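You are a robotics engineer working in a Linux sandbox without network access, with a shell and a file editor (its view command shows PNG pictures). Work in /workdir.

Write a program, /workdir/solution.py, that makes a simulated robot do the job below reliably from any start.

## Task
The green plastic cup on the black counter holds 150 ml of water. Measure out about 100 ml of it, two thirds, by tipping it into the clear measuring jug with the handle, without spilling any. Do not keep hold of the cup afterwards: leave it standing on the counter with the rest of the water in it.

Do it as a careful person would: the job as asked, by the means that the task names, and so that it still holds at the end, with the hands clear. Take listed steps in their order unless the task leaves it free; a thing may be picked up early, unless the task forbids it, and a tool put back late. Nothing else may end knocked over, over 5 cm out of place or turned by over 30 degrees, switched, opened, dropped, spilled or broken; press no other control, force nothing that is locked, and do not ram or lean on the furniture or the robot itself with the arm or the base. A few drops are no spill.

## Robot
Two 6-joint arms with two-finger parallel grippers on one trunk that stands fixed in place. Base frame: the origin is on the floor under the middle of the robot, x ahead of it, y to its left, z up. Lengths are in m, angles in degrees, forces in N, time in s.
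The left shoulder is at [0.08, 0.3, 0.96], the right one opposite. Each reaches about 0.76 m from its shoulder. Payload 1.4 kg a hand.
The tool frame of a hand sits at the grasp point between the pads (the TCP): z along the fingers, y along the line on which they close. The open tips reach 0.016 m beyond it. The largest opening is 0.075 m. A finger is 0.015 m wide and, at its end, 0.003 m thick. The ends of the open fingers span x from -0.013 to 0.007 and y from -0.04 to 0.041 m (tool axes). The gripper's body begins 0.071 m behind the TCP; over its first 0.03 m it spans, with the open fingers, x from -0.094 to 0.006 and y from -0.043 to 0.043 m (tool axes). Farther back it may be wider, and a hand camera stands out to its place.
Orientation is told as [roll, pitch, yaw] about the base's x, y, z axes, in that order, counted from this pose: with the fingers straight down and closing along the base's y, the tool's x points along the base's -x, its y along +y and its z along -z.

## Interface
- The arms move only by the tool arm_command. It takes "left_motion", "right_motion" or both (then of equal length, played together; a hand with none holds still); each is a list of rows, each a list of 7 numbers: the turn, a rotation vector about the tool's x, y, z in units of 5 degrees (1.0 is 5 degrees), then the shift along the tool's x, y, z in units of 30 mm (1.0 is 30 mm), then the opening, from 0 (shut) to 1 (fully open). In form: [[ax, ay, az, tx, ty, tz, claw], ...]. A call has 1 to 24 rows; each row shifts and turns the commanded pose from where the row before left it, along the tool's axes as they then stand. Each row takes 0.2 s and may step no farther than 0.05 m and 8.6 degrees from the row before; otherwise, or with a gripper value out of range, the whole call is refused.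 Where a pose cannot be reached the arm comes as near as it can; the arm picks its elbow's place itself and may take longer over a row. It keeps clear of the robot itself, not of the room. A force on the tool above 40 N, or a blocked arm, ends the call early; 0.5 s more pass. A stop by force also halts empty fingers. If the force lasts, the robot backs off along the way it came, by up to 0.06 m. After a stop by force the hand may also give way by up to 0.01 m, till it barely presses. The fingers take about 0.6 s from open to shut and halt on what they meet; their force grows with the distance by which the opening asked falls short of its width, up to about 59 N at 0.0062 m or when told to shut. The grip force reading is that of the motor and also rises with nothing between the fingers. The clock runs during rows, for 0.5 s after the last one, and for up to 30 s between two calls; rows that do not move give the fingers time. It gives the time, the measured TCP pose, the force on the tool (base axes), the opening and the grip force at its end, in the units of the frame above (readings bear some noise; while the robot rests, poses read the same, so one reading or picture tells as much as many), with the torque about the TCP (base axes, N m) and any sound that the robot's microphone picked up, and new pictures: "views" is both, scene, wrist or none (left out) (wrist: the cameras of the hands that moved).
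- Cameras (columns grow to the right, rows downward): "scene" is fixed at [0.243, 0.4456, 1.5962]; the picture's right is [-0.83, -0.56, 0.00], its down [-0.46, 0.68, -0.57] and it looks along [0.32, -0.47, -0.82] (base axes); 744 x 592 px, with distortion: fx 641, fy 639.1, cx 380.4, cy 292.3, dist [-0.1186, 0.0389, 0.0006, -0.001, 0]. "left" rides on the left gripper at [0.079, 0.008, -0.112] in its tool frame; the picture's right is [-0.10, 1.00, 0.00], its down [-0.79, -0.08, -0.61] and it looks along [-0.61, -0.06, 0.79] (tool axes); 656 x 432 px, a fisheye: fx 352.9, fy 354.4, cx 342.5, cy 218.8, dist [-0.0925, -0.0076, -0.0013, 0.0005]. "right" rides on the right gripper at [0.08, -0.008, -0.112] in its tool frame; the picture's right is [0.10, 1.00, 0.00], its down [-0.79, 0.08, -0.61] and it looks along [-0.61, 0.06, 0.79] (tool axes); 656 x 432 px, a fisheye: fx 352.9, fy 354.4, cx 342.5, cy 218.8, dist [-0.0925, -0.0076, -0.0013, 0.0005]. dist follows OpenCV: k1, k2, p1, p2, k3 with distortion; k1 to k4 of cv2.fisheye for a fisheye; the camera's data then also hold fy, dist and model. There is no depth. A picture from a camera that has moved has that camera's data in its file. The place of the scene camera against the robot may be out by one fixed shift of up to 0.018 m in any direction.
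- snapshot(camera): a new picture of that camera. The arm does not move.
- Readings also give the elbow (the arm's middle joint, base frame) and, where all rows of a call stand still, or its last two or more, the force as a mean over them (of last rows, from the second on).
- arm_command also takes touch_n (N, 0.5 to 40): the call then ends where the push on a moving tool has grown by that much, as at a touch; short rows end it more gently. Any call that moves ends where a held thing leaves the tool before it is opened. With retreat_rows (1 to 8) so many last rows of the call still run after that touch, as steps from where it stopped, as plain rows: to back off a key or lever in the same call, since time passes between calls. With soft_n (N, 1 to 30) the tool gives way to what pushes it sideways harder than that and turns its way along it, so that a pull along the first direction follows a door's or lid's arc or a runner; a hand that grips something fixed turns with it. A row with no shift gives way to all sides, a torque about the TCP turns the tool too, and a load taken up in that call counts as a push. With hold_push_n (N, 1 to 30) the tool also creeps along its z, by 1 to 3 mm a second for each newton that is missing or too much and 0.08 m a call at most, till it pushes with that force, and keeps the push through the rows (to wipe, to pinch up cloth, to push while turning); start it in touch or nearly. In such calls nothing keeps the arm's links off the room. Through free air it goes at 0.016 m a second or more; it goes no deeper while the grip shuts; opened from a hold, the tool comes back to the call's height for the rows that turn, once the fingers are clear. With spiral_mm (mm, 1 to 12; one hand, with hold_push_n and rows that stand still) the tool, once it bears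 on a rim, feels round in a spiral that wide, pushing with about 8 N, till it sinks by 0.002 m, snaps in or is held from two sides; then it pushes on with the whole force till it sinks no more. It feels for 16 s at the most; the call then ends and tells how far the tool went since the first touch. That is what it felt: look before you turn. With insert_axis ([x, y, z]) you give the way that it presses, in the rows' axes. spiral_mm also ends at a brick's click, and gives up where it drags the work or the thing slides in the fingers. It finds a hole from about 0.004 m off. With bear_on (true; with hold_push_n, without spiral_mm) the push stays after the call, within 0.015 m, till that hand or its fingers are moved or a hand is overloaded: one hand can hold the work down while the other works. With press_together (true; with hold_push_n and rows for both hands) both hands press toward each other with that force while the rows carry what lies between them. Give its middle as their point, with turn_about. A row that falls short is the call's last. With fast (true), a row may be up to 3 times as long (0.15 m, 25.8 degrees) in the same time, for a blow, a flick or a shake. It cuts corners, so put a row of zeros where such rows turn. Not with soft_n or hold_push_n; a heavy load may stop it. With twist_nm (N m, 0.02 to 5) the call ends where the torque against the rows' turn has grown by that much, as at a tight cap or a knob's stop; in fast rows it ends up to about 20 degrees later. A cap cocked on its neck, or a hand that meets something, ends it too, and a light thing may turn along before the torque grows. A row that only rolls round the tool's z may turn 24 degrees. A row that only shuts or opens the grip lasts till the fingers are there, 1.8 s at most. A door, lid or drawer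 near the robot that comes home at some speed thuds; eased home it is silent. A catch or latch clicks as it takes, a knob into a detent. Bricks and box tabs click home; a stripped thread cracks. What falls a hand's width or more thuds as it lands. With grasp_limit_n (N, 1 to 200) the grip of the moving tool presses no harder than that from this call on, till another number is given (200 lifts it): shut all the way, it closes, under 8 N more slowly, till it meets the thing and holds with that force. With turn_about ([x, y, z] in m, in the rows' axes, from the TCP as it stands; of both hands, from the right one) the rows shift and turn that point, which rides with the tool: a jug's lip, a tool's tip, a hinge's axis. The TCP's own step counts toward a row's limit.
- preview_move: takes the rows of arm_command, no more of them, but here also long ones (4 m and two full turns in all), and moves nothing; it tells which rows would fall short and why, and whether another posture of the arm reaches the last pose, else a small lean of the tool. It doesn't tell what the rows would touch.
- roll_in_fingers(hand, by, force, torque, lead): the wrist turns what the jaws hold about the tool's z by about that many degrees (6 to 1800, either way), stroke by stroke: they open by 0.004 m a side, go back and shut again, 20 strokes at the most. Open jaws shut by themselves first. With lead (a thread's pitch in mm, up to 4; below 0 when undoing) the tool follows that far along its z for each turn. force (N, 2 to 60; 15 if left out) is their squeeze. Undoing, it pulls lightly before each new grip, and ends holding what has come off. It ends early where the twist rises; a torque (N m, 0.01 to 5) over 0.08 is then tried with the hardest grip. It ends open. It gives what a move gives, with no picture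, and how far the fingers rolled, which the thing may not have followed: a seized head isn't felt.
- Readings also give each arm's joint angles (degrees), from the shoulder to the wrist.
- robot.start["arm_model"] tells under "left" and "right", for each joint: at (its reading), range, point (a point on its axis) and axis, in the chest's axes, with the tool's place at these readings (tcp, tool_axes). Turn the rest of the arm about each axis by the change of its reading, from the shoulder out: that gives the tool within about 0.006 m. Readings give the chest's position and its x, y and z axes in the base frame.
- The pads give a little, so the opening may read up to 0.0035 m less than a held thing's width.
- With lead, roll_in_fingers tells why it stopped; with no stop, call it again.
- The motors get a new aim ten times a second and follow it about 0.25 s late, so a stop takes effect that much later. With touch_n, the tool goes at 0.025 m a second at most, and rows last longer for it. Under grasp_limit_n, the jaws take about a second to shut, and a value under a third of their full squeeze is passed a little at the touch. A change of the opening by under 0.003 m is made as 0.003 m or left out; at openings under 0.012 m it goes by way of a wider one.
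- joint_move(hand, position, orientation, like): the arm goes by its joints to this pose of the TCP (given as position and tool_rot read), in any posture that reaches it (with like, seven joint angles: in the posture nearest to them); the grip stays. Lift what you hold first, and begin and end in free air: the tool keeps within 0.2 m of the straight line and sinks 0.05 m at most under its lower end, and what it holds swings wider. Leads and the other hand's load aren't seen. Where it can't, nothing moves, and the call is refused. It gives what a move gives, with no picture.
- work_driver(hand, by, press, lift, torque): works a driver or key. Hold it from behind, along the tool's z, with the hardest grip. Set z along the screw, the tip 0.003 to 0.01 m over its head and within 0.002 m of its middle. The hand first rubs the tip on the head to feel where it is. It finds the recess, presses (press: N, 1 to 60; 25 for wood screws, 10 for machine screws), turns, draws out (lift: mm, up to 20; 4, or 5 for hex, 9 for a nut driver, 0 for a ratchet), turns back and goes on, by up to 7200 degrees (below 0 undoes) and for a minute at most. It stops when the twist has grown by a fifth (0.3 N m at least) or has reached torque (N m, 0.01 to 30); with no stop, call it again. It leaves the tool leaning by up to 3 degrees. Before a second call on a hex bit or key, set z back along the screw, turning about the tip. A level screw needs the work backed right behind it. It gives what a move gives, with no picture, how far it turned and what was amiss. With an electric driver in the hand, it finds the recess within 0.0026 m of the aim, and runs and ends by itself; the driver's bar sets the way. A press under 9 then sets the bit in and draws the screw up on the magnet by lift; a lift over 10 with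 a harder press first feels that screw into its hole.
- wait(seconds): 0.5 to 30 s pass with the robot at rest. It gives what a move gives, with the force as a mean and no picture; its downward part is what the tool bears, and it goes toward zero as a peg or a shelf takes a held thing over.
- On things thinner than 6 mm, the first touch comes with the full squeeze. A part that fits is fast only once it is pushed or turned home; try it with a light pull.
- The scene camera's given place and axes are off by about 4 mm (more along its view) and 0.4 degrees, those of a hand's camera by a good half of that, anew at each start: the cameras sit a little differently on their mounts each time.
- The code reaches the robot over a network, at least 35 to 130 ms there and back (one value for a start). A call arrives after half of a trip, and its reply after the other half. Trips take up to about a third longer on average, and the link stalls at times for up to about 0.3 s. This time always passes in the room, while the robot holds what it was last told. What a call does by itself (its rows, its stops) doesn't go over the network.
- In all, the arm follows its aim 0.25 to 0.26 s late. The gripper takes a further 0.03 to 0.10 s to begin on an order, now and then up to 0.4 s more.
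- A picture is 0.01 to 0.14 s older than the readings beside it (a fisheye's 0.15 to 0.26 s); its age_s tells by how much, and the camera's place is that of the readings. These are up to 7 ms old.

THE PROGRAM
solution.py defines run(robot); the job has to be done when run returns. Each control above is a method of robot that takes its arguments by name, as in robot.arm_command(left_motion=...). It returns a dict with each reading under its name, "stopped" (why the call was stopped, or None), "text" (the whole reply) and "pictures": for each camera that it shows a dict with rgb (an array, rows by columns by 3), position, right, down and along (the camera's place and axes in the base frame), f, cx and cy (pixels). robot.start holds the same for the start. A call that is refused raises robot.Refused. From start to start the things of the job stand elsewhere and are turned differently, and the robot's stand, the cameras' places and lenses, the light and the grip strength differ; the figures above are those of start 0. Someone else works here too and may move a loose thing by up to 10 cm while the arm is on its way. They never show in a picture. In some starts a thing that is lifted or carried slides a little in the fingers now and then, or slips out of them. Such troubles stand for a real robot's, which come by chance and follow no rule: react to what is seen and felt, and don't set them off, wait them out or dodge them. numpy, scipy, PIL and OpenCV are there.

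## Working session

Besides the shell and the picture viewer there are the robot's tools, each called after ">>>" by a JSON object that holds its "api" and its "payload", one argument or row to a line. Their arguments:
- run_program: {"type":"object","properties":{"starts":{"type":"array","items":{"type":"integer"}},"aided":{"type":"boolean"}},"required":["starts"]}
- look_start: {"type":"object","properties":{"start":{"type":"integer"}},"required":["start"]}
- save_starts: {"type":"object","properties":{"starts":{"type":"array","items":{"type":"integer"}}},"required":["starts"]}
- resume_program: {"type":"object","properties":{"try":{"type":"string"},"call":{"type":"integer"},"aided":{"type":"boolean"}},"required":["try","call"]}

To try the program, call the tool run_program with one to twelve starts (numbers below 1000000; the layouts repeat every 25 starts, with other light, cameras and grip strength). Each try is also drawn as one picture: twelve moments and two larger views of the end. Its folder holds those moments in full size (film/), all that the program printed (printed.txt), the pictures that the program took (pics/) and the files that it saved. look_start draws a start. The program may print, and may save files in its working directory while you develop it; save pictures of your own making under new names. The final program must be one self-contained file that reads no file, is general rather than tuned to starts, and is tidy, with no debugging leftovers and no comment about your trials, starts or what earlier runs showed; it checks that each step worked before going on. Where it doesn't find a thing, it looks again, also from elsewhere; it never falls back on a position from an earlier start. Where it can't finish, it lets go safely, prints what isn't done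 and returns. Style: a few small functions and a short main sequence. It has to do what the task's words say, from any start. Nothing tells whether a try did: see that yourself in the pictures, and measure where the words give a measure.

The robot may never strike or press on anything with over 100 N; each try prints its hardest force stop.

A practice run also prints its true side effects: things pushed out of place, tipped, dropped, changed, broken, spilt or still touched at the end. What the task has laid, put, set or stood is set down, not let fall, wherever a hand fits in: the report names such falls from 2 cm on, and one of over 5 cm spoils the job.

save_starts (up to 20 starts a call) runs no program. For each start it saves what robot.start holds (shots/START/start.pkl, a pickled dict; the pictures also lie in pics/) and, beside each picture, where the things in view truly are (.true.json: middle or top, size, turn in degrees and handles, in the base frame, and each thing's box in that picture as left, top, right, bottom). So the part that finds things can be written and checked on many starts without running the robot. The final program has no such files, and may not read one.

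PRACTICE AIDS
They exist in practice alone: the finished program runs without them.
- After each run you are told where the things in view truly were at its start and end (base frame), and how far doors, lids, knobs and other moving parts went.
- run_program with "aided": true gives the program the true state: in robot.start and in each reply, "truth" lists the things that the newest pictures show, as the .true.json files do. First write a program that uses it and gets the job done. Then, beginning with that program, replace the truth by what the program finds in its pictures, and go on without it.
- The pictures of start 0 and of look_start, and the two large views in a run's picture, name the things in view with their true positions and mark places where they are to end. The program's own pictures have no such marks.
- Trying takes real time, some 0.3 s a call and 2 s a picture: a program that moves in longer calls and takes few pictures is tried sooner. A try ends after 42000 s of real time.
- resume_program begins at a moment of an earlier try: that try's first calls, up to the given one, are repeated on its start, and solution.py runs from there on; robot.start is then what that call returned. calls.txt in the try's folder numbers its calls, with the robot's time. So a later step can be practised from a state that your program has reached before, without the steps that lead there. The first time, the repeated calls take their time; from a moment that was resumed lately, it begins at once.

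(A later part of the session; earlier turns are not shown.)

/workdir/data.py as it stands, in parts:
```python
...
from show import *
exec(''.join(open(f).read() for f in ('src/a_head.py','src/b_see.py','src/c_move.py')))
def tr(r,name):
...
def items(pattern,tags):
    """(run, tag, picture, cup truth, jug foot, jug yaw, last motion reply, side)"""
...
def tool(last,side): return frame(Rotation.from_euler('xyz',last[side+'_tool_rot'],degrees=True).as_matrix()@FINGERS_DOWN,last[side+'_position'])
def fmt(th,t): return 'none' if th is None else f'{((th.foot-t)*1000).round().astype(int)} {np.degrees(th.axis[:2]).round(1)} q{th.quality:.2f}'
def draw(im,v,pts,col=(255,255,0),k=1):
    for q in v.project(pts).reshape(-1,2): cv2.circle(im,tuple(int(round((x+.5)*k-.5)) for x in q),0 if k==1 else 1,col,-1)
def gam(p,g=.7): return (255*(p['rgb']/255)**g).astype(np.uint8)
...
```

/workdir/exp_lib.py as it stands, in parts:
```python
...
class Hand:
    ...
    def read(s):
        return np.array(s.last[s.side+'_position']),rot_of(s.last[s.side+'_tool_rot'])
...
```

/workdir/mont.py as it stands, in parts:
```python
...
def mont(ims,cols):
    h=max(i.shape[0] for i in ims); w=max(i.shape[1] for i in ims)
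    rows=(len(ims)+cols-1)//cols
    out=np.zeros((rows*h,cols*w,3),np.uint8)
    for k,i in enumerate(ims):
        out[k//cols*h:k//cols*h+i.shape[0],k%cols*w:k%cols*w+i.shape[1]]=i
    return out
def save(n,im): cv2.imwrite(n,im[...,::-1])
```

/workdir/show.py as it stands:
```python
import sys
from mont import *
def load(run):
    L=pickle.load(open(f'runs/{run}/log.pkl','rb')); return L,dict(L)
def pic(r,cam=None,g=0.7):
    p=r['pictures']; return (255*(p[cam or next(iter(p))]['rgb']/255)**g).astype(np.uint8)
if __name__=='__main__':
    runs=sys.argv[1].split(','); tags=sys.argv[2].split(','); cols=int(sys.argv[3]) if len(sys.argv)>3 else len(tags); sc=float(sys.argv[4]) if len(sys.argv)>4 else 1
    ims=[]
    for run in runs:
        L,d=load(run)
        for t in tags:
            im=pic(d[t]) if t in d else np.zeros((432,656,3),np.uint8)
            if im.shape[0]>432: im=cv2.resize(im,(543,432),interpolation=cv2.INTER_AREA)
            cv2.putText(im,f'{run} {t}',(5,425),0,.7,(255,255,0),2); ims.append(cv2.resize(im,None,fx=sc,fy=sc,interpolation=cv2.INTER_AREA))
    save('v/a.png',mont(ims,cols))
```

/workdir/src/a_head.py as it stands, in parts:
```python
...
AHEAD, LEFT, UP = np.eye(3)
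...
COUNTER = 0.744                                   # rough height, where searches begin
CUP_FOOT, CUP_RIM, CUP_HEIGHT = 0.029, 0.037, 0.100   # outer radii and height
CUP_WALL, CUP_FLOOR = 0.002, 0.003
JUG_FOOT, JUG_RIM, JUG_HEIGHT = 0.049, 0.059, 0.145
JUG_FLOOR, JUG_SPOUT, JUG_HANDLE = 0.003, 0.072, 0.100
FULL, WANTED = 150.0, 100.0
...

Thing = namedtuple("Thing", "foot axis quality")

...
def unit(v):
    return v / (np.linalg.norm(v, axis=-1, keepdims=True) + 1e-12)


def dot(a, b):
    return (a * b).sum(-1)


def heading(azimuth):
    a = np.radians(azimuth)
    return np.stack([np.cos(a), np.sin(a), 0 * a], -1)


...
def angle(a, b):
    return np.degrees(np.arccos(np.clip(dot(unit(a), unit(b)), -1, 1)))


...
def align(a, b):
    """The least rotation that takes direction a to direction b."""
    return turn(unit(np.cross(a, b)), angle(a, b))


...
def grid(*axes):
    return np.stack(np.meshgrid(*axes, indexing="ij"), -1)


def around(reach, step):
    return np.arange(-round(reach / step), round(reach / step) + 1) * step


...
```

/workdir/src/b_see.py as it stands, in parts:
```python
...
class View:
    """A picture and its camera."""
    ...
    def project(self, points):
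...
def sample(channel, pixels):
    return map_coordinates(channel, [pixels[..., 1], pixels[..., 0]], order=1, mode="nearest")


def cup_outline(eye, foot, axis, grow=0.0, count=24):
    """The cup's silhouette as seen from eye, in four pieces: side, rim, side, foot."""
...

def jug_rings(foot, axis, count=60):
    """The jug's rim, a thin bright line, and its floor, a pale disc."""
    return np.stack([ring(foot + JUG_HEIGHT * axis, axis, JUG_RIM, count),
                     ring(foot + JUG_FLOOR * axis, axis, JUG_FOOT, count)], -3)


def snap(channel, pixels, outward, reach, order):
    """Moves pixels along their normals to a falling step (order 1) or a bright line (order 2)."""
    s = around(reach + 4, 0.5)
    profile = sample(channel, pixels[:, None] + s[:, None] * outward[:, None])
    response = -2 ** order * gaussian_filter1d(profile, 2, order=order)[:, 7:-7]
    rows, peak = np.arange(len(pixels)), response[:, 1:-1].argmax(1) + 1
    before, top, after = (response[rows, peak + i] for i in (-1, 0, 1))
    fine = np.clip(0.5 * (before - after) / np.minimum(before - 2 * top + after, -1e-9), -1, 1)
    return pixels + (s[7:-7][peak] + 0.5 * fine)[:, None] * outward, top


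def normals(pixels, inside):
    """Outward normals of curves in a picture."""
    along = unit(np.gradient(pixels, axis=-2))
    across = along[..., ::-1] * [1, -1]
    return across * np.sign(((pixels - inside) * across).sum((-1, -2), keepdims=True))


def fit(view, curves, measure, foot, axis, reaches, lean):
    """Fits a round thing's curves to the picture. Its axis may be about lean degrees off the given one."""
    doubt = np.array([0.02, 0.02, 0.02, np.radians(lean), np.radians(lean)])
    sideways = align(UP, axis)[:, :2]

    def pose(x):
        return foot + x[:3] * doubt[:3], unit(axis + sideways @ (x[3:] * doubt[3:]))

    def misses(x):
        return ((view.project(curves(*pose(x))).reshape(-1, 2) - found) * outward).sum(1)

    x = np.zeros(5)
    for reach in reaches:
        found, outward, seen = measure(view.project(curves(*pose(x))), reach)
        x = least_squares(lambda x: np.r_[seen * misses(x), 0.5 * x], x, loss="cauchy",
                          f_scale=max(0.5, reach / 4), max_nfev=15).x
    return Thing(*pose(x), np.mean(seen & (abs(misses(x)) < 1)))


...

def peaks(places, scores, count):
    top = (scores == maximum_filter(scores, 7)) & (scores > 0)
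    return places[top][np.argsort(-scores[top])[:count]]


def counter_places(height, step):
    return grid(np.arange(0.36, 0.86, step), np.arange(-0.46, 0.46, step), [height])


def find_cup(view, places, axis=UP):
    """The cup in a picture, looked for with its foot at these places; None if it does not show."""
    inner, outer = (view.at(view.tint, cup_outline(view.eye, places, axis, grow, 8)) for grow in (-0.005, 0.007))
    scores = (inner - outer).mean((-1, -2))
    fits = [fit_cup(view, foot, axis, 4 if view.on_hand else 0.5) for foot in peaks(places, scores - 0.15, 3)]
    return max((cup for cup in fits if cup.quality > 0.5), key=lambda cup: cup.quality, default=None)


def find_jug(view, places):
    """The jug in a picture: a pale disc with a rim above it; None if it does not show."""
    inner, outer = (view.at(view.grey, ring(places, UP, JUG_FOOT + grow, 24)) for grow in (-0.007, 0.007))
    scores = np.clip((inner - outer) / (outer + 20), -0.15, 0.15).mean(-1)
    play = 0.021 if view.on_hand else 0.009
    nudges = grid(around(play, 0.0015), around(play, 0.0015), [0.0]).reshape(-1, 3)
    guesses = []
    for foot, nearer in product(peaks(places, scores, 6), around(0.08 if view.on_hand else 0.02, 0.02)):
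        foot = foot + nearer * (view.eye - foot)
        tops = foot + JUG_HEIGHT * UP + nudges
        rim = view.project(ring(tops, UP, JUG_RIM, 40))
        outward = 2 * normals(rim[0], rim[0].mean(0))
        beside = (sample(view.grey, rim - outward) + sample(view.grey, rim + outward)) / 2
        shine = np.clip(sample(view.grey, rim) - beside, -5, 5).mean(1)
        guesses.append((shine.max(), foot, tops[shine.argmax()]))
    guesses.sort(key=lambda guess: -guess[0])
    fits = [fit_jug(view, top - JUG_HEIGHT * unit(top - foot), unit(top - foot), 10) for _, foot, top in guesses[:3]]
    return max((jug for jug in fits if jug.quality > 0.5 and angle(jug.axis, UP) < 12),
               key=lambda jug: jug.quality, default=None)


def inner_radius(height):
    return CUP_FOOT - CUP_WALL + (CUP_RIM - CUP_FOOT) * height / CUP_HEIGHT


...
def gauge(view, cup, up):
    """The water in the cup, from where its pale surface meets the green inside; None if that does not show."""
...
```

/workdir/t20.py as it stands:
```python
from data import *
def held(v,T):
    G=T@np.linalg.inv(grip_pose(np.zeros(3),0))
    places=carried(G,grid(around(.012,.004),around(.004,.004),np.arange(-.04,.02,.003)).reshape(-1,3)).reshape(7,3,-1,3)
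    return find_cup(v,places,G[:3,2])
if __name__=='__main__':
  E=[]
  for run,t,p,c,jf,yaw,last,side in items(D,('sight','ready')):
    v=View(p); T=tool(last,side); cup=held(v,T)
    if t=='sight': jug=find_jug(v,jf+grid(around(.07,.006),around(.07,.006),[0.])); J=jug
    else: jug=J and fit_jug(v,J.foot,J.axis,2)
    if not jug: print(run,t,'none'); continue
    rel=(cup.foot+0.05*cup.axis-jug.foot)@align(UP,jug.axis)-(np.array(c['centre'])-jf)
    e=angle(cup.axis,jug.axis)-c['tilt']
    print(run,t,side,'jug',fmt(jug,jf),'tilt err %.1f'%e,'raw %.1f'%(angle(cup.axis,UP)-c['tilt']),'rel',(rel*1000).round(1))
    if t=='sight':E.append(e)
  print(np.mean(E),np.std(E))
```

View /workdir/v/a.png

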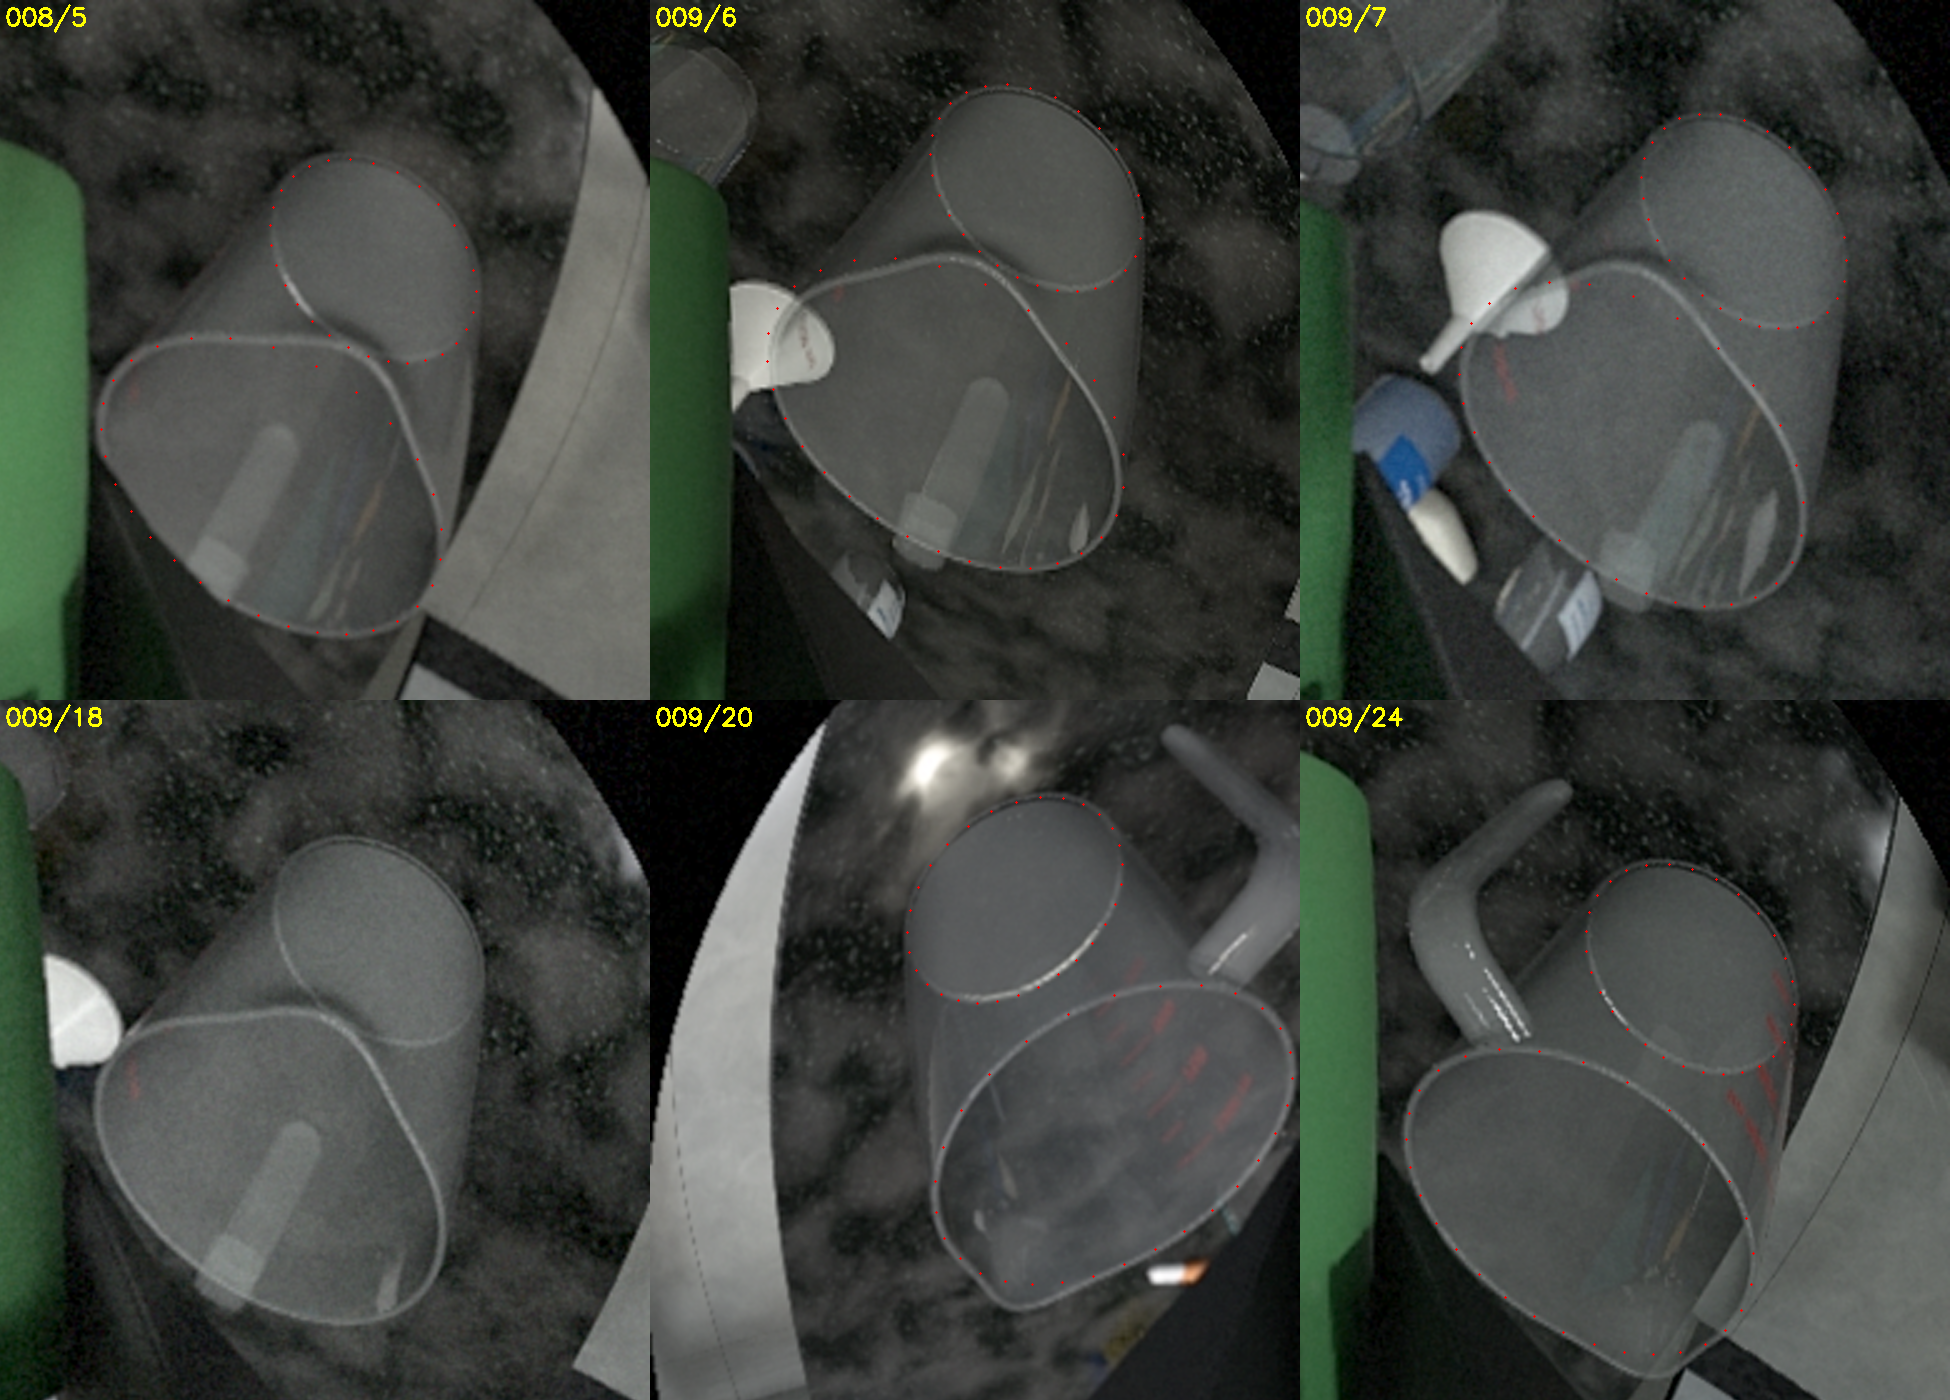

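```bash
cd /workdir; cat > t22.py <<'E'
from t20 import *
# calibrate jug shape on sight pictures
def rings(foot,axis,spout,P,count=72):
    az=np.arange(count)*360/count; d=(az+180)%360-180
    b=np.exp(-abs(d/P[3])**P[5])
    c=heading(az+spout)@align(UP,axis).T
    return np.stack([foot+(JUG_HEIGHT+P[4]*b)[:,None]*axis+(JUG_RIM+P[2]*b)[:,None]*c, foot+P[1]*axis+P[0]*c])
P=np.array([.049,.003,.012,19,0,2.])
S=[]
for run,t,p,c,jf,yaw,last,side in items(D,('sight',)):
    v=View(p); cup=held(v,tool(last,side)); jug=find_jug(v,jf+grid(around(.07,.006),around(.07,.006),[0.]))
    S.append([run,v,cup,c,jf,yaw,jug,p,side])
def meas(v,pix,reach):
    o=normals(pix,pix.mean(1,keepdims=True)).reshape(-1,2)
    f,b=snap(v.grey,pix.reshape(-1,2),o,reach,2); return f,o,b>1.0
def pose(x): return x[:3],unit(np.r_[x[3:5],1]),x[5]*100
X=[]
for run,v,cup,c,jf,yaw,jug,p,side in S:
    best=None
    rng=np.random.default_rng(0)
    for k in range(25):
        base=jug or Thing(jf+[.005,.02,.01],unit(np.array([0,-.05,1])),0)
        x=np.r_[base.foot,base.axis[:2],(yaw+180)/100]+(k>0)*rng.normal(size=6)*[.004,.004,.006,.03,.03,.03]
        for reach in (10,6,4,3,2,2):
            f,o,s=meas(v,v.project(rings(*pose(x),P)),reach)
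            m=lambda x:((v.project(rings(*pose(x),P)).reshape(-1,2)-f)*o).sum(1)
            x=least_squares(lambda x:s*m(x),x,loss='cauchy',f_scale=max(.5,reach/4),max_nfev=15,x_scale=[.01,.01,.01,.05,.05,.1]).x
        q=np.mean(s&(abs(m(x))<1))
        if best is None or q>best[0]: best=q,x
    X.append(best[1]); print(run,'q%.2f'%best[0])
X=np.array(X)
for it in range(3):
    M=[meas(s[1],s[1].project(rings(*pose(x),P)),2) for s,x in zip(S,X)]
    def res(z):
        return np.concatenate([m[2]*((s[1].project(rings(*pose(x),np.r_[z[0],.003,z[1:5]])).reshape(-1,2)-m[0])*m[1]).sum(1) for s,x,m in zip(S,z[5:].reshape(-1,6),M)])
    z=least_squares(res,np.r_[P[0],P[2:],X.ravel()],loss='cauchy',f_scale=.5,max_nfev=12,x_scale='jac').x
    P=np.r_[z[0],.003,z[1:5]]; X=z[5:].reshape(-1,6); print(P.round(4))
R=res(z).reshape(len(S),2,-1); print('rim',np.median(R[:,0],0).round(1)); print((abs(R)<1).mean((0,2)))
ims=[];E=[]
for (run,v,cup,c,jf,yaw,jug,p,side),x in zip(S,X):
    f,a,sp=pose(x)
    rel=(cup.foot+0.05*cup.axis-f)@align(UP,a)-(np.array(c['centre'])-jf); e=angle(cup.axis,a)-c['tilt']; E.append(e)
    print(run,side,np.degrees(a[:2]).round(1),'tilt err %.1f'%e,'rel',(rel*1000).round(1),'spout err %.1f'%((sp-yaw)%360-180))
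    im=cv2.resize(gam(p,.7),None,fx=2,fy=2,interpolation=cv2.INTER_CUBIC); draw(im,v,rings(f,a,sp,P,36),(255,0,0),2)
    ims.append((im[:560,-500:] if side=='right' else im[:560,:500]).copy())
print(np.mean(E),np.std(E)); save('v/a.png',mont(ims[:12],4))
E
python t22.py
```

```text
008/0 q0.87
008/5 q0.79
009/3 q0.77
009/4 q0.92
009/6 q0.92
009/7 q0.86
009/12 q0.78
009/15 q0.93
009/18 q0.92
009/20 q0.88
009/22 q0.83
009/24 q0.96
009/34 q0.86
[4.86000e-02 3.00000e-03 1.19000e-02 1.74353e+01 3.00000e-04 1.96890e+00]
[4.86000e-02 3.00000e-03 1.19000e-02 1.73579e+01 3.00000e-04 1.97690e+00]
[4.86000e-02 3.00000e-03 1.19000e-02 1.73762e+01 3.00000e-04 1.97580e+00]
rim [-0.   0.  -0.1 -0.1 -0.1 -0.   0.1  0.  -0.1 -0.1 -0.  -0.  -0.2 -0.3
 -0.1  0.1  0.1  0.2  0.1  0.1  0.2  0.2  0.1  0.2  0.2  0.1  0.  -0.
  0.1  0.1  0.  -0.1 -0.1 -0.1 -0.  -0.1 -0.1 -0.1 -0.  -0.  -0.2 -0.1
 -0.1  0.   0.  -0.1 -0.1  0.1 -0.   0.1  0.   0.   0.2  0.2  0.1  0.1
  0.2  0.1  0.1  0.   0.   0.  -0.  -0.2 -0.  -0.1 -0.1 -0.1  0.   0.
 -0.  -0. ]
[0.94764957 0.95833333]
008/0 left [ 3.8 -1.8] tilt err -0.9 rel [-0.1 -0.4 -0.2] spout err 1.3
008/5 right [-2.8 -3.5] tilt err -1.1 rel [-2.7  0.7 -1.1] spout err -1.7
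009/3 left [0.3 0.1] tilt err -0.8 rel [-0.2 -0.1 -0.1] spout err 0.4
009/4 right [-0.2 -1.9] tilt err -0.3 rel [-0.7  1.4 -1.2] spout err 0.7
009/6 right [-2.7  1.2] tilt err -0.2 rel [ 3.2  2.7 -1. ] spout err 0.7
009/7 right [-0.8 -1.1] tilt err -0.2 rel [-2.4  1.9 -0.6] spout err -1.9
009/12 left [4.4 1. ] tilt err -0.3 rel [0.4 1.2 0.6] spout err -0.3
009/15 left [0.3 2.5] tilt err -0.8 rel [-1.7  2.1 -0.5] spout err 0.1
009/18 right [-2.5 -2.8] tilt err -0.7 rel [-6.6  0.2 -0.9] spout err -4.0
009/20 left [-2.2  1.4] tilt err -1.8 rel [-0.2  1.6 -0.7] spout err 1.5
009/22 left [-0.7 -1.1] tilt err -0.5 rel [-4.6 -2.7 -0.6] spout err 1.2
009/24 right [-0.7 -3.5] tilt err -0.9 rel [-6. -4. -1.] spout err -5.6
009/34 left [ 1.3 -3.1] tilt err -0.4 rel [-0.5  2.5 -0.1] spout err 0.2
-0.6953265052467396 0.43540424559293683
```

View /workdir/v/a.png

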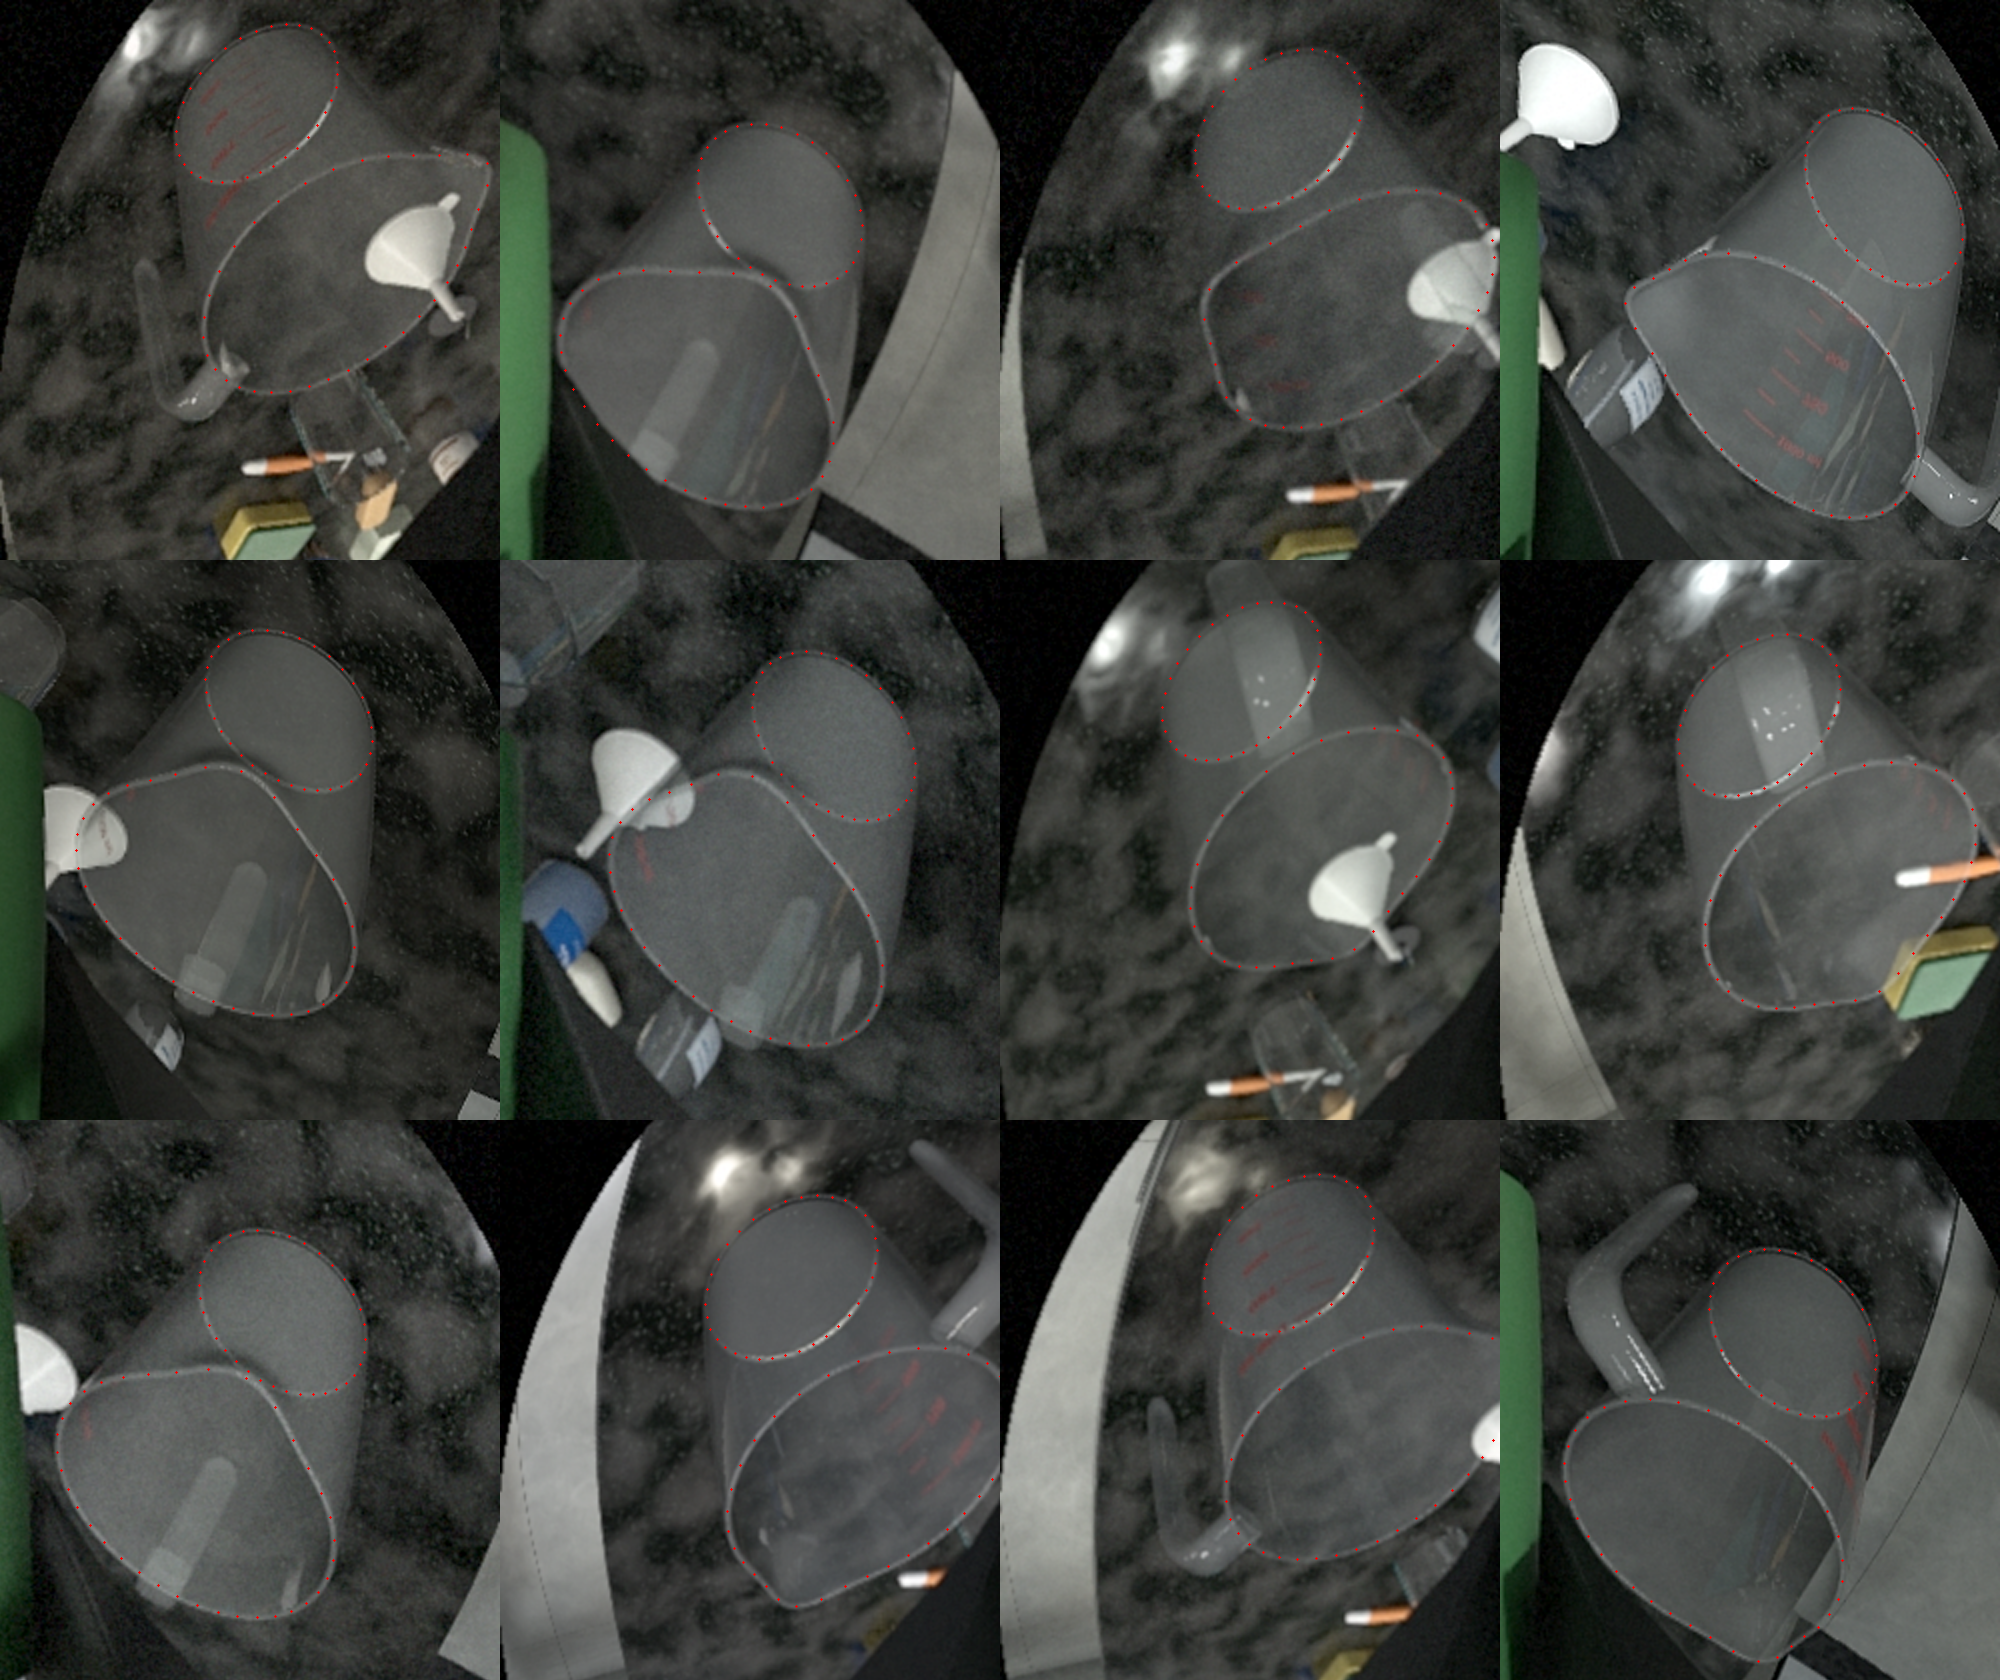

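```bash
cd /workdir; cp -r src src_v1; python - <<'E'
import re
h=open('src/a_head.py').read()
h=h.replace('JUG_FOOT, JUG_RIM, JUG_HEIGHT = 0.049, 0.059, 0.145','JUG_FOOT, JUG_RIM, JUG_HEIGHT = 0.0486, 0.059, 0.145')
h=h.replace('JUG_FLOOR, JUG_SPOUT, JUG_HANDLE = 0.003, 0.072, 0.100','JUG_FLOOR, JUG_SPOUT, JUG_HANDLE = 0.003, 0.012, 0.100')
h=h.replace('namedtuple("Thing", "foot axis quality")','namedtuple("Thing", "foot axis spin quality", defaults=(UP, 0, 0))')
open('src/a_head.py','w').write(h)
s=open('src/b_see.py').read()
s=s.replace(s[s.index('def jug_rings'):s.index('def snap')],'''def jug_rings(foot, axis, spin, count=60):
    """The edges of the jug's rim, with its spout, and of its floor; both show as bright lines."""
    azimuths = np.arange(count) * 360 / count - 180
    outward = heading(azimuths + spin) @ align(UP, axis).T
    rim = JUG_RIM + JUG_SPOUT * np.exp(-(azimuths[:, None] / 17.4) ** 2)
    return foot + np.array([JUG_HEIGHT * axis + rim * outward, JUG_FLOOR * axis + JUG_FOOT * outward])


''')
s=s.replace(s[s.index('def fit(view'):s.index('def peaks')],'''def fit(view, curves, measure, guess, reaches, lean):
    """Fits a thing's curves to the picture. Its axis may be about lean degrees off the guess."""
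    sideways = align(UP, guess.axis)[:, :2] * np.radians(lean)

    def pose(x):
        return guess.foot + 0.02 * x[:3], unit(guess.axis + sideways @ x[3:5]), guess.spin + 20 * x[5]

    def misses(x):
        return dot(view.project(curves(*pose(x))).reshape(-1, 2) - found, outward)

    x = np.zeros(6)
    for reach in reaches:
        found, outward, seen = measure(view.project(curves(*pose(x))), reach)
        x = least_squares(lambda x: np.r_[seen * misses(x), 0.5 * x], x, loss="cauchy",
                          f_scale=max(0.5, reach / 4), max_nfev=15).x
    return Thing(*pose(x), np.mean(seen & (abs(misses(x)) < 1)))


def fit_cup(view, guess, lean):
    def measure(pixels, reach):
        outward = normals(pixels, pixels.mean((0, 1))).reshape(-1, 2)
        found, _ = snap(view.tint if reach > 3 else view.green, pixels.reshape(-1, 2), outward, reach, 1)
        drop = sample(view.tint, found - 2.5 * outward) - sample(view.tint, found + 2.5 * outward)
        return found, outward, drop > 0.15

    size = 0.01 * view.focal[0] / np.linalg.norm(guess.foot + CUP_HEIGHT / 2 * guess.axis - view.eye)
    return fit(view, lambda foot, axis, _: cup_outline(view.eye, foot, axis), measure, guess,
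               (round(size) + 2, round(size / 2) + 2, 4, 2, 2), lean)


def fit_jug(view, guess, lean):
    def measure(pixels, reach):
        outward = normals(pixels, pixels.mean(1, keepdims=True)).reshape(-1, 2)
        found, shine = snap(view.grey, pixels.reshape(-1, 2), outward, reach, 2)
        return found, outward, shine > 1

    return fit(view, jug_rings, measure, guess, (6, 4, 3, 2, 2), lean)


def best(things, quality):
    return max((thing for thing in things if thing.quality > quality), key=lambda thing: thing.quality, default=None)


''')
s=s.replace(s[s.index('    fits = [fit_cup(view, foot'):s.index('def find_jug')],'''    return best((fit_cup(view, Thing(foot, axis), 4 if view.on_hand else 0.5)
                 for foot in peaks(places, scores - 0.15, 3)), 0.4)


''')
s=s.replace(s[s.index('    fits = [fit_jug(view, top'):s.index('def inner_radius')],'''    fits = (fit_jug(view, Thing(top - JUG_HEIGHT * unit(top - foot), unit(top - foot), spin), 10)
            for _, foot, top in guesses[:3] for spin in range(0, 360, 40))
    return best((jug for jug in fits if angle(jug.axis, UP) < 12), 0.5)


''')
open('src/b_see.py','w').write(s)
E
cat > t17.py <<'E'
from data import *
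for run,t,p,c,jf,yaw,last,side in items(D,('survey_right','survey_left','sight','survey_left_scene')):
    v=View(p); t0=time.time()
    if t=='sight': places=jf+grid(around(.07,.006),around(.07,.006),[0.]); cup=None
    else: places=counter_places(COUNTER,0.006); cup=find_cup(v,counter_places(COUNTER,0.01))
    jug=find_jug(v,places)
    print(run,t,'cup',fmt(cup,np.array(c['centre'])-.05*UP),'jug',fmt(jug,jf),jug and round((jug.spin-yaw)%360-180),'%.1f'%(time.time()-t0))
E
python t17.py
```

```text
008/0 survey_right cup [ 10  -9 -14] [1.  1.2] q0.94 jug [ 13 -12 -15] [-1.9  0.6] q0.78 -66 2.5
008/0 survey_left cup [-15   5 -31] [ 3.2 -0.3] q0.96 jug [ -7   9 -37] [ 6.  -2.5] q0.73 63 2.2
008/0 survey_left_scene cup none jug [ 9 14  6] [ 0.3 -0.9] q0.85 0 1.6
008/0 sight cup none jug [ -4  12 -11] [ 3.8 -1.8] q0.91 1 2.2
008/5 survey_right cup [24  5 15] [-2.9 -1.7] q0.90 jug [36 14 17] [-1.3  0.1] q0.75 -67 2.6
008/5 survey_left cup [52 -5 12] [-1.6  3.1] q0.98 jug [16  0  7] [0.1 1.4] q0.77 6 2.2
008/5 survey_left_scene cup [-10  -5   3] [0.  0.5] q0.95 jug [-7  6 10] [-0.2 -0.8] q0.93 -1 2.0
008/5 sight cup none jug [12 20 18] [-2.8 -3.6] q0.82 -2 2.0
009/1 survey_right cup [ -4  -7 -28] [ 4.5 -1.3] q1.00 jug [ 9 -4 -7] [ 1.4 -1.9] q0.79 -18 2.5
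009/1 survey_left cup [38  4 21] [-2.9  2.2] q0.84 jug [16 -1  9] [-1.2  1.2] q0.77 6 2.0
009/1 survey_left_scene cup [ 2  2 -2] [ 0.3 -0.3] q0.79 jug [ 262 -201 -131] [0.4 2.1] q0.69 55 2.4
009/3 survey_right cup [11  4 -4] [-1.1  0.3] q0.96 jug [ 0  8 -3] [-2.7  0.2] q0.84 -179 2.7
009/3 survey_left cup [11 -6 -3] [0.1 0.9] q0.90 jug [  8   1 -13] [ 3.6 -0.5] q0.68 84 2.4
009/3 survey_left_scene cup [ 7 -4  6] [ 0.8 -0.4] q0.94 jug [ 9 -4  2] [-0.6  0.5] q0.82 -1 2.2
009/3 sight cup none jug [4 1 0] [0.3 0.1] q0.82 0 2.2
009/4 survey_right cup [11  9 -6] [ 0.2 -1.6] q0.91 jug [10 12  9] [-2.  -1.7] q0.78 -86 2.8
009/4 survey_left cup [ 21 -31  26] [-3.7  3.3] q0.95 jug none None 2.7
009/4 survey_left_scene cup [ 5  7 -6] [0.  0.1] q0.92 jug [ 153 -319 -125] [1.7 2.2] q0.62 101 2.7
009/4 sight cup none jug [ 3 10  9] [-0.2 -1.9] q0.98 1 2.0
009/6 survey_right cup [23  8  5] [-1.9  0.7] q0.85 jug [11  8  5] [-3.3  1.5] q0.68 62 2.6
009/6 survey_left cup [  3 -21 -10] [ 0.8 -7.7] q0.91 jug [ 10 -15   2] [-3.8 -2.3] q0.68 170 2.5
009/6 survey_left_scene cup [ 12 -11   6] [-0.1 -0.1] q0.54 jug [ 6 -2 14] [-0.5 -0.6] q0.68 -38 1.9
009/6 sight cup none jug [11  0  8] [-2.7  1.2] q0.93 1 2.0
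009/7 survey_right cup [12 -4 -2] [ 0.1 -0.1] q0.85 jug [15 -5  4] [-2.3 -0.1] q0.70 28 3.0
009/7 survey_left cup [ -7 -27   7] [ 0.5 -3.4] q0.93 jug [ 13 -27  -2] [-0.8 -0.2] q0.66 90 2.6
009/7 survey_left_scene cup none jug none None 2.5
009/7 sight cup none jug [8 6 8] [-0.8 -1. ] q0.86 -2 2.1
009/12 survey_right cup [17 13  6] [-1.2 -1.9] q0.90 jug [17 12 27] [-4.6 -1.7] q0.80 2 3.0
009/12 survey_left cup [-20  -8 -23] [3.9 1.7] q0.84 jug [ -71 -505    0] [5.1 0.1] q0.60 156 2.5
009/12 survey_left_scene cup [ 1 -8 13] [-0.3 -0.5] q0.94 jug [ 0 -8 12] [-0.5  0.3] q0.76 0 2.2
009/12 sight cup none jug [-14  -7 -12] [4.3 1. ] q0.80 0 1.7
009/15 survey_right cup [26 16  9] [-1.9 -1.9] q0.95 jug [23 14 24] [-5.3 -1.6] q0.66 56 2.2
009/15 survey_left cup [ 14 -18  18] [0.1 3.1] q0.98 jug [ 21 -23  -6] [1.1 1.8] q0.68 77 2.1
009/15 survey_left_scene cup [ 271 -201 -141] [35.9 13.8] q0.59 jug [10  8  4] [-0.  -0.5] q0.72 0 1.8
009/15 sight cup none jug [  0 -11   7] [0.3 2.5] q0.97 0 1.7
009/18 survey_right cup [ 26 -10  12] [-1.2 -0.6] q0.95 jug [39 -5 12] [-0.3 -0.4] q0.67 -85 1.9
009/18 survey_left cup [ -9  14 -28] [ 6.7 -1.3] q0.80 jug [ -2  -4 -47] [ 6.2 -0. ] q0.68 21 2.0
009/18 survey_left_scene cup [ 6 -9 11] [1.3 2.2] q0.97 jug [ 9 -5 12] [-0.6 -0.3] q0.98 -1 1.9
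009/18 sight cup none jug [13 16 17] [-2.5 -2.7] q0.93 -4 2.0
009/20 survey_right cup [ 4 30  1] [ 1.3 -2.8] q0.96 jug [-5 25 19] [-1.6 -3.6] q0.82 14 2.5
009/20 survey_left cup [ 21 -15  17] [-1.9  1.8] q0.95 jug [ 10 -11  11] [-1.6  1.7] q0.76 2 2.4
009/20 survey_left_scene cup [ 1 -3  2] [-0.1  1.6] q0.97 jug none None 2.5
009/20 sight cup none jug [ 9 -8 12] [-2.2  1.4] q0.88 2 2.2
009/22 survey_right cup [-45  -2 -65] [8.5 1.3] q0.95 jug none None 2.5
009/22 survey_left cup [25 12 -3] [-2.3 -0.9] q0.83 jug [ 6 16  6] [-0.7 -1.6] q0.72 2 2.2
009/22 survey_left_scene cup [ 0 27 -7] [ 0.2 -0.5] q0.98 jug [-4 26  2] [ 0.1 -0.2] q0.77 1 2.2
009/22 sight cup none jug [5 5 5] [-0.7 -1.1] q0.81 1 2.1
009/24 survey_right cup [16 -5  3] [-0.9 -1.7] q0.96 jug [27  1 12] [-1.2 -1.3] q0.82 -6 2.4
009/24 survey_left cup [ -8 -13 -15] [-0.8 -1.6] q0.96 jug [-2  2 -7] [-0.9 -2.1] q0.78 -4 2.5
009/24 survey_left_scene cup [ 4  2 10] [0.5 0.2] q0.90 jug [5 4 8] [-0.7 -0. ] q0.97 0 2.4
009/24 sight cup none jug [ 4 21 15] [-0.7 -3.6] q0.96 -6 2.3
009/34 survey_right cup [40 16 35] [-7.3  0.4] q0.89 jug [21  9 34] [-9.4 -1. ] q0.75 87 2.8
009/34 survey_left cup [ -8   6 -27] [ 1.2 -1.9] q0.98 jug [ -8  11 -11] [ 1.7 -2.5] q0.79 90 2.3
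009/34 survey_left_scene cup [ 5 -5  4] [-0.1  1.9] q0.98 jug [  26 -462  -27] [-0.3 -0.8] q0.62 -32 2.8
009/34 sight cup none jug [-1 11 -8] [ 1.2 -3. ] q0.88 0 2.2
```

```bash
cd /workdir; python - <<'E'
s=open('src/b_see.py').read()
s=s.replace('''                          f_scale=max(0.5, reach / 4), max_nfev=15).x
    return''','''                          f_scale=max(0.5, reach / 4), max_nfev=15).x
    found, outward, seen = measure(view.project(curves(*pose(x))), 6 if curves is jug_rings else 2)
    return''')
s=s.replace("angle(jug.axis, UP) < 12), 0.5)","angle(jug.axis, UP) < 12), 0.2)")
open('src/b_see.py','w').write(s)
E
python t17.py | sed 's/cup.*jug/jug/' > o17.txt &
cat > t23.py <<'E'
from data import *
ims=[]
for run,t,p,c,jf,yaw,last,side in items(D,('peek',)):
    v=View(p); cf=np.array(c['centre'])-.05*UP; cup=find_cup(v,counter_places(COUNTER,0.01))
    print(run,fmt(cup,cf),gauge(v,cup,cup.axis))
    u=v.project(cup.foot+.07*cup.axis); im=gam(p,.7); M=np.float32([[3,0,200-3*u[0]],[0,3,200-3*u[1]]])
    ims.append(cv2.warpAffine(im,M,(400,400),flags=cv2.INTER_CUBIC))
save('v/a.png',mont(ims,5))
E
python t23.py; wait; cat o17.txt
```

```text
008/0 [  6   6 -13] [ 1.7 -1.8] q0.91 152.4629254725272
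008/5 [12  6 13] [-4.1 -3.3] q0.82 154.02802088920646
009/1 [ -7   0 -18] [ 3.2 -2.9] q0.96 35.34565177184559
009/3 [ 2 -8  2] [0.3 1.8] q0.81 152.39562682147073
009/4 [ 7  6 -1] [-1.  -1.8] q0.94 155.46636558791744
009/6 [12  1  8] [-3.1  0.6] q0.91 153.929110121668
009/7 [7 4 3] [-1.4 -1.6] q0.93 153.929110121668
009/12 [ -2  13 -20] [ 3.4 -1. ] q0.75 152.39562682147073
009/15 [ -6 -11   4] [1.6 3.8] q0.94 153.62143711214603
009/18 [ 7 10 13] [-3.  -3.9] q0.93 155.46636558791744
009/20 [  2 -19  15] [-1.6  3.9] q0.90 152.39562682147073
009/22 [-1 -5  8] [-1.5  1.3] q0.85 152.39562682147073
009/24 [ 1 10  6] [-1.8 -4.7] q0.91 34.11923964201126
009/34 [ 9  6 -3] [-0.9 -1.7] q0.92 152.39562682147073
008/0 survey_right jug [ 28   3 -30] [1.1 2. ] q0.57 27 3.0
008/0 survey_left jug [ -6   9 -37] [ 6.2 -2.5] q0.69 84 2.6
008/0 survey_left_scene jug [ 9 14  6] [ 0.3 -0.9] q0.75 0 1.8
008/0 sight jug [ -4  11 -12] [ 3.8 -1.7] q0.85 1 2.1
008/5 survey_right jug [36 14 17] [-1.3  0.1] q0.71 -67 2.4
008/5 survey_left jug [16  0  7] [0.1 1.5] q0.74 6 2.1
008/5 survey_left_scene jug [-7  6 10] [-0.2 -0.8] q0.83 -1 1.9
008/5 sight jug [12 20 18] [-2.8 -3.5] q0.72 -2 2.0
009/1 survey_right jug [ 18   5 -15] [ 2.8 -1.4] q0.67 -3 2.5
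009/1 survey_left jug [16 -1  9] [-1.2  1.2] q0.72 6 2.0
009/1 survey_left_scene jug [ 262 -201 -131] [0.4 2.1] q0.62 55 2.3
009/3 survey_right jug [  8  17 -11] [0.2 3.5] q0.62 -112 2.4
009/3 survey_left jug [  8   1 -13] [ 4.1 -0.8] q0.66 33 2.1
009/3 survey_left_scene jug [ 9 -4  2] [-0.6  0.5] q0.75 -1 1.8
009/3 sight jug [4 1 0] [0.3 0.1] q0.78 0 1.8
009/4 survey_right jug [26 29 -8] [ 0.6 -0.6] q0.64 113 2.3
009/4 survey_left jug [  11 -208   24] [ 7.5 -8.8] q0.32 148 2.1
009/4 survey_left_scene jug [ 153 -319 -125] [1.7 2.2] q0.54 101 2.1
009/4 sight jug [ 3 10  9] [-0.2 -1.9] q0.93 1 1.5
009/6 survey_right jug [16 10  0] [-1.1  1.7] q0.60 4 2.0
009/6 survey_left jug [ 25 -26 -13] [-1.9 -3.1] q0.61 47 2.0
009/6 survey_left_scene jug [ 6 -2 14] [-0.5 -0.6] q0.61 -38 1.5
009/6 sight jug [11  0  8] [-2.7  1.2] q0.82 1 1.7
009/7 survey_right jug [ 33   9 -15] [0.2 0.6] q0.62 76 2.2
009/7 survey_left jug [ 12 -26  -1] [-0.9 -0.3] q0.59 170 2.1
009/7 survey_left_scene jug [216  49 -56] [-9.1 -1.8] q0.30 -84 2.0
009/7 sight jug [8 6 8] [-0.8 -1. ] q0.77 -2 1.7
009/12 survey_right jug [39 38  8] [-1.1  0.7] q0.59 151 2.1
009/12 survey_left jug [ -63 -511   -8] [8.6 2.9] q0.49 165 2.1
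009/12 survey_left_scene jug [ 0 -8 12] [-0.5  0.3] q0.71 0 1.7
009/12 sight jug [-14  -7 -12] [4.3 1. ] q0.77 0 1.6
009/15 survey_right jug [42 29  6] [-2.1 -1.3] q0.61 154 2.2
009/15 survey_left jug [ 22 -24  -7] [1.1 1.8] q0.65 90 1.9
009/15 survey_left_scene jug [11  6  1] [ 0.2 -0.5] q0.66 0 1.7
009/15 sight jug [  0 -11   7] [0.3 2.5] q0.89 0 1.7
009/18 survey_right jug [38 -6 13] [ 0.3 -0. ] q0.65 -19 1.9
009/18 survey_left jug [ -9   2 -38] [ 6.7 -1.3] q0.67 -119 2.0
009/18 survey_left_scene jug [ 9 -5 12] [-0.6 -0.3] q0.92 -1 1.8
009/18 sight jug [13 16 17] [-2.5 -2.7] q0.85 -4 1.8
009/20 survey_right jug [ 0 32 13] [ 1.9 -0.7] q0.70 -56 2.1
009/20 survey_left jug [ 10 -11  11] [-1.6  1.7] q0.74 2 1.9
009/20 survey_left_scene jug [  -6 -414  -64] [-0.8 -3.4] q0.47 -48 2.1
009/20 sight jug [ 9 -8 12] [-2.2  1.4] q0.85 2 1.9
009/22 survey_right jug [ 74 218 -19] [2.4 6.9] q0.40 -45 2.1
009/22 survey_left jug [ 6 16  6] [-0.7 -1.6] q0.69 2 2.0
009/22 survey_left_scene jug [-1 36 -7] [ 0.3 -1. ] q0.70 0 1.8
009/22 sight jug [5 5 5] [-0.7 -1.1] q0.77 1 1.7
009/24 survey_right jug [27  1 12] [-1.2 -1.3] q0.79 -6 2.1
009/24 survey_left jug [-2  2 -7] [-0.9 -2.1] q0.72 -4 2.2
009/24 survey_left_scene jug [5 4 8] [-0.7 -0. ] q0.93 0 1.9
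009/24 sight jug [ 4 21 15] [-0.7 -3.6] q0.94 -6 1.9
009/34 survey_right jug [36 30 17] [-7.3  1.6] q0.65 167 2.4
009/34 survey_left jug [ -7  11 -12] [ 1.7 -2.6] q0.72 90 1.9
009/34 survey_left_scene jug [  20 -475  -38] [ 0.  -3.5] q0.42 -143 2.2
009/34 sight jug [-1 11 -9] [ 1.2 -3.1] q0.82 0 1.8
```

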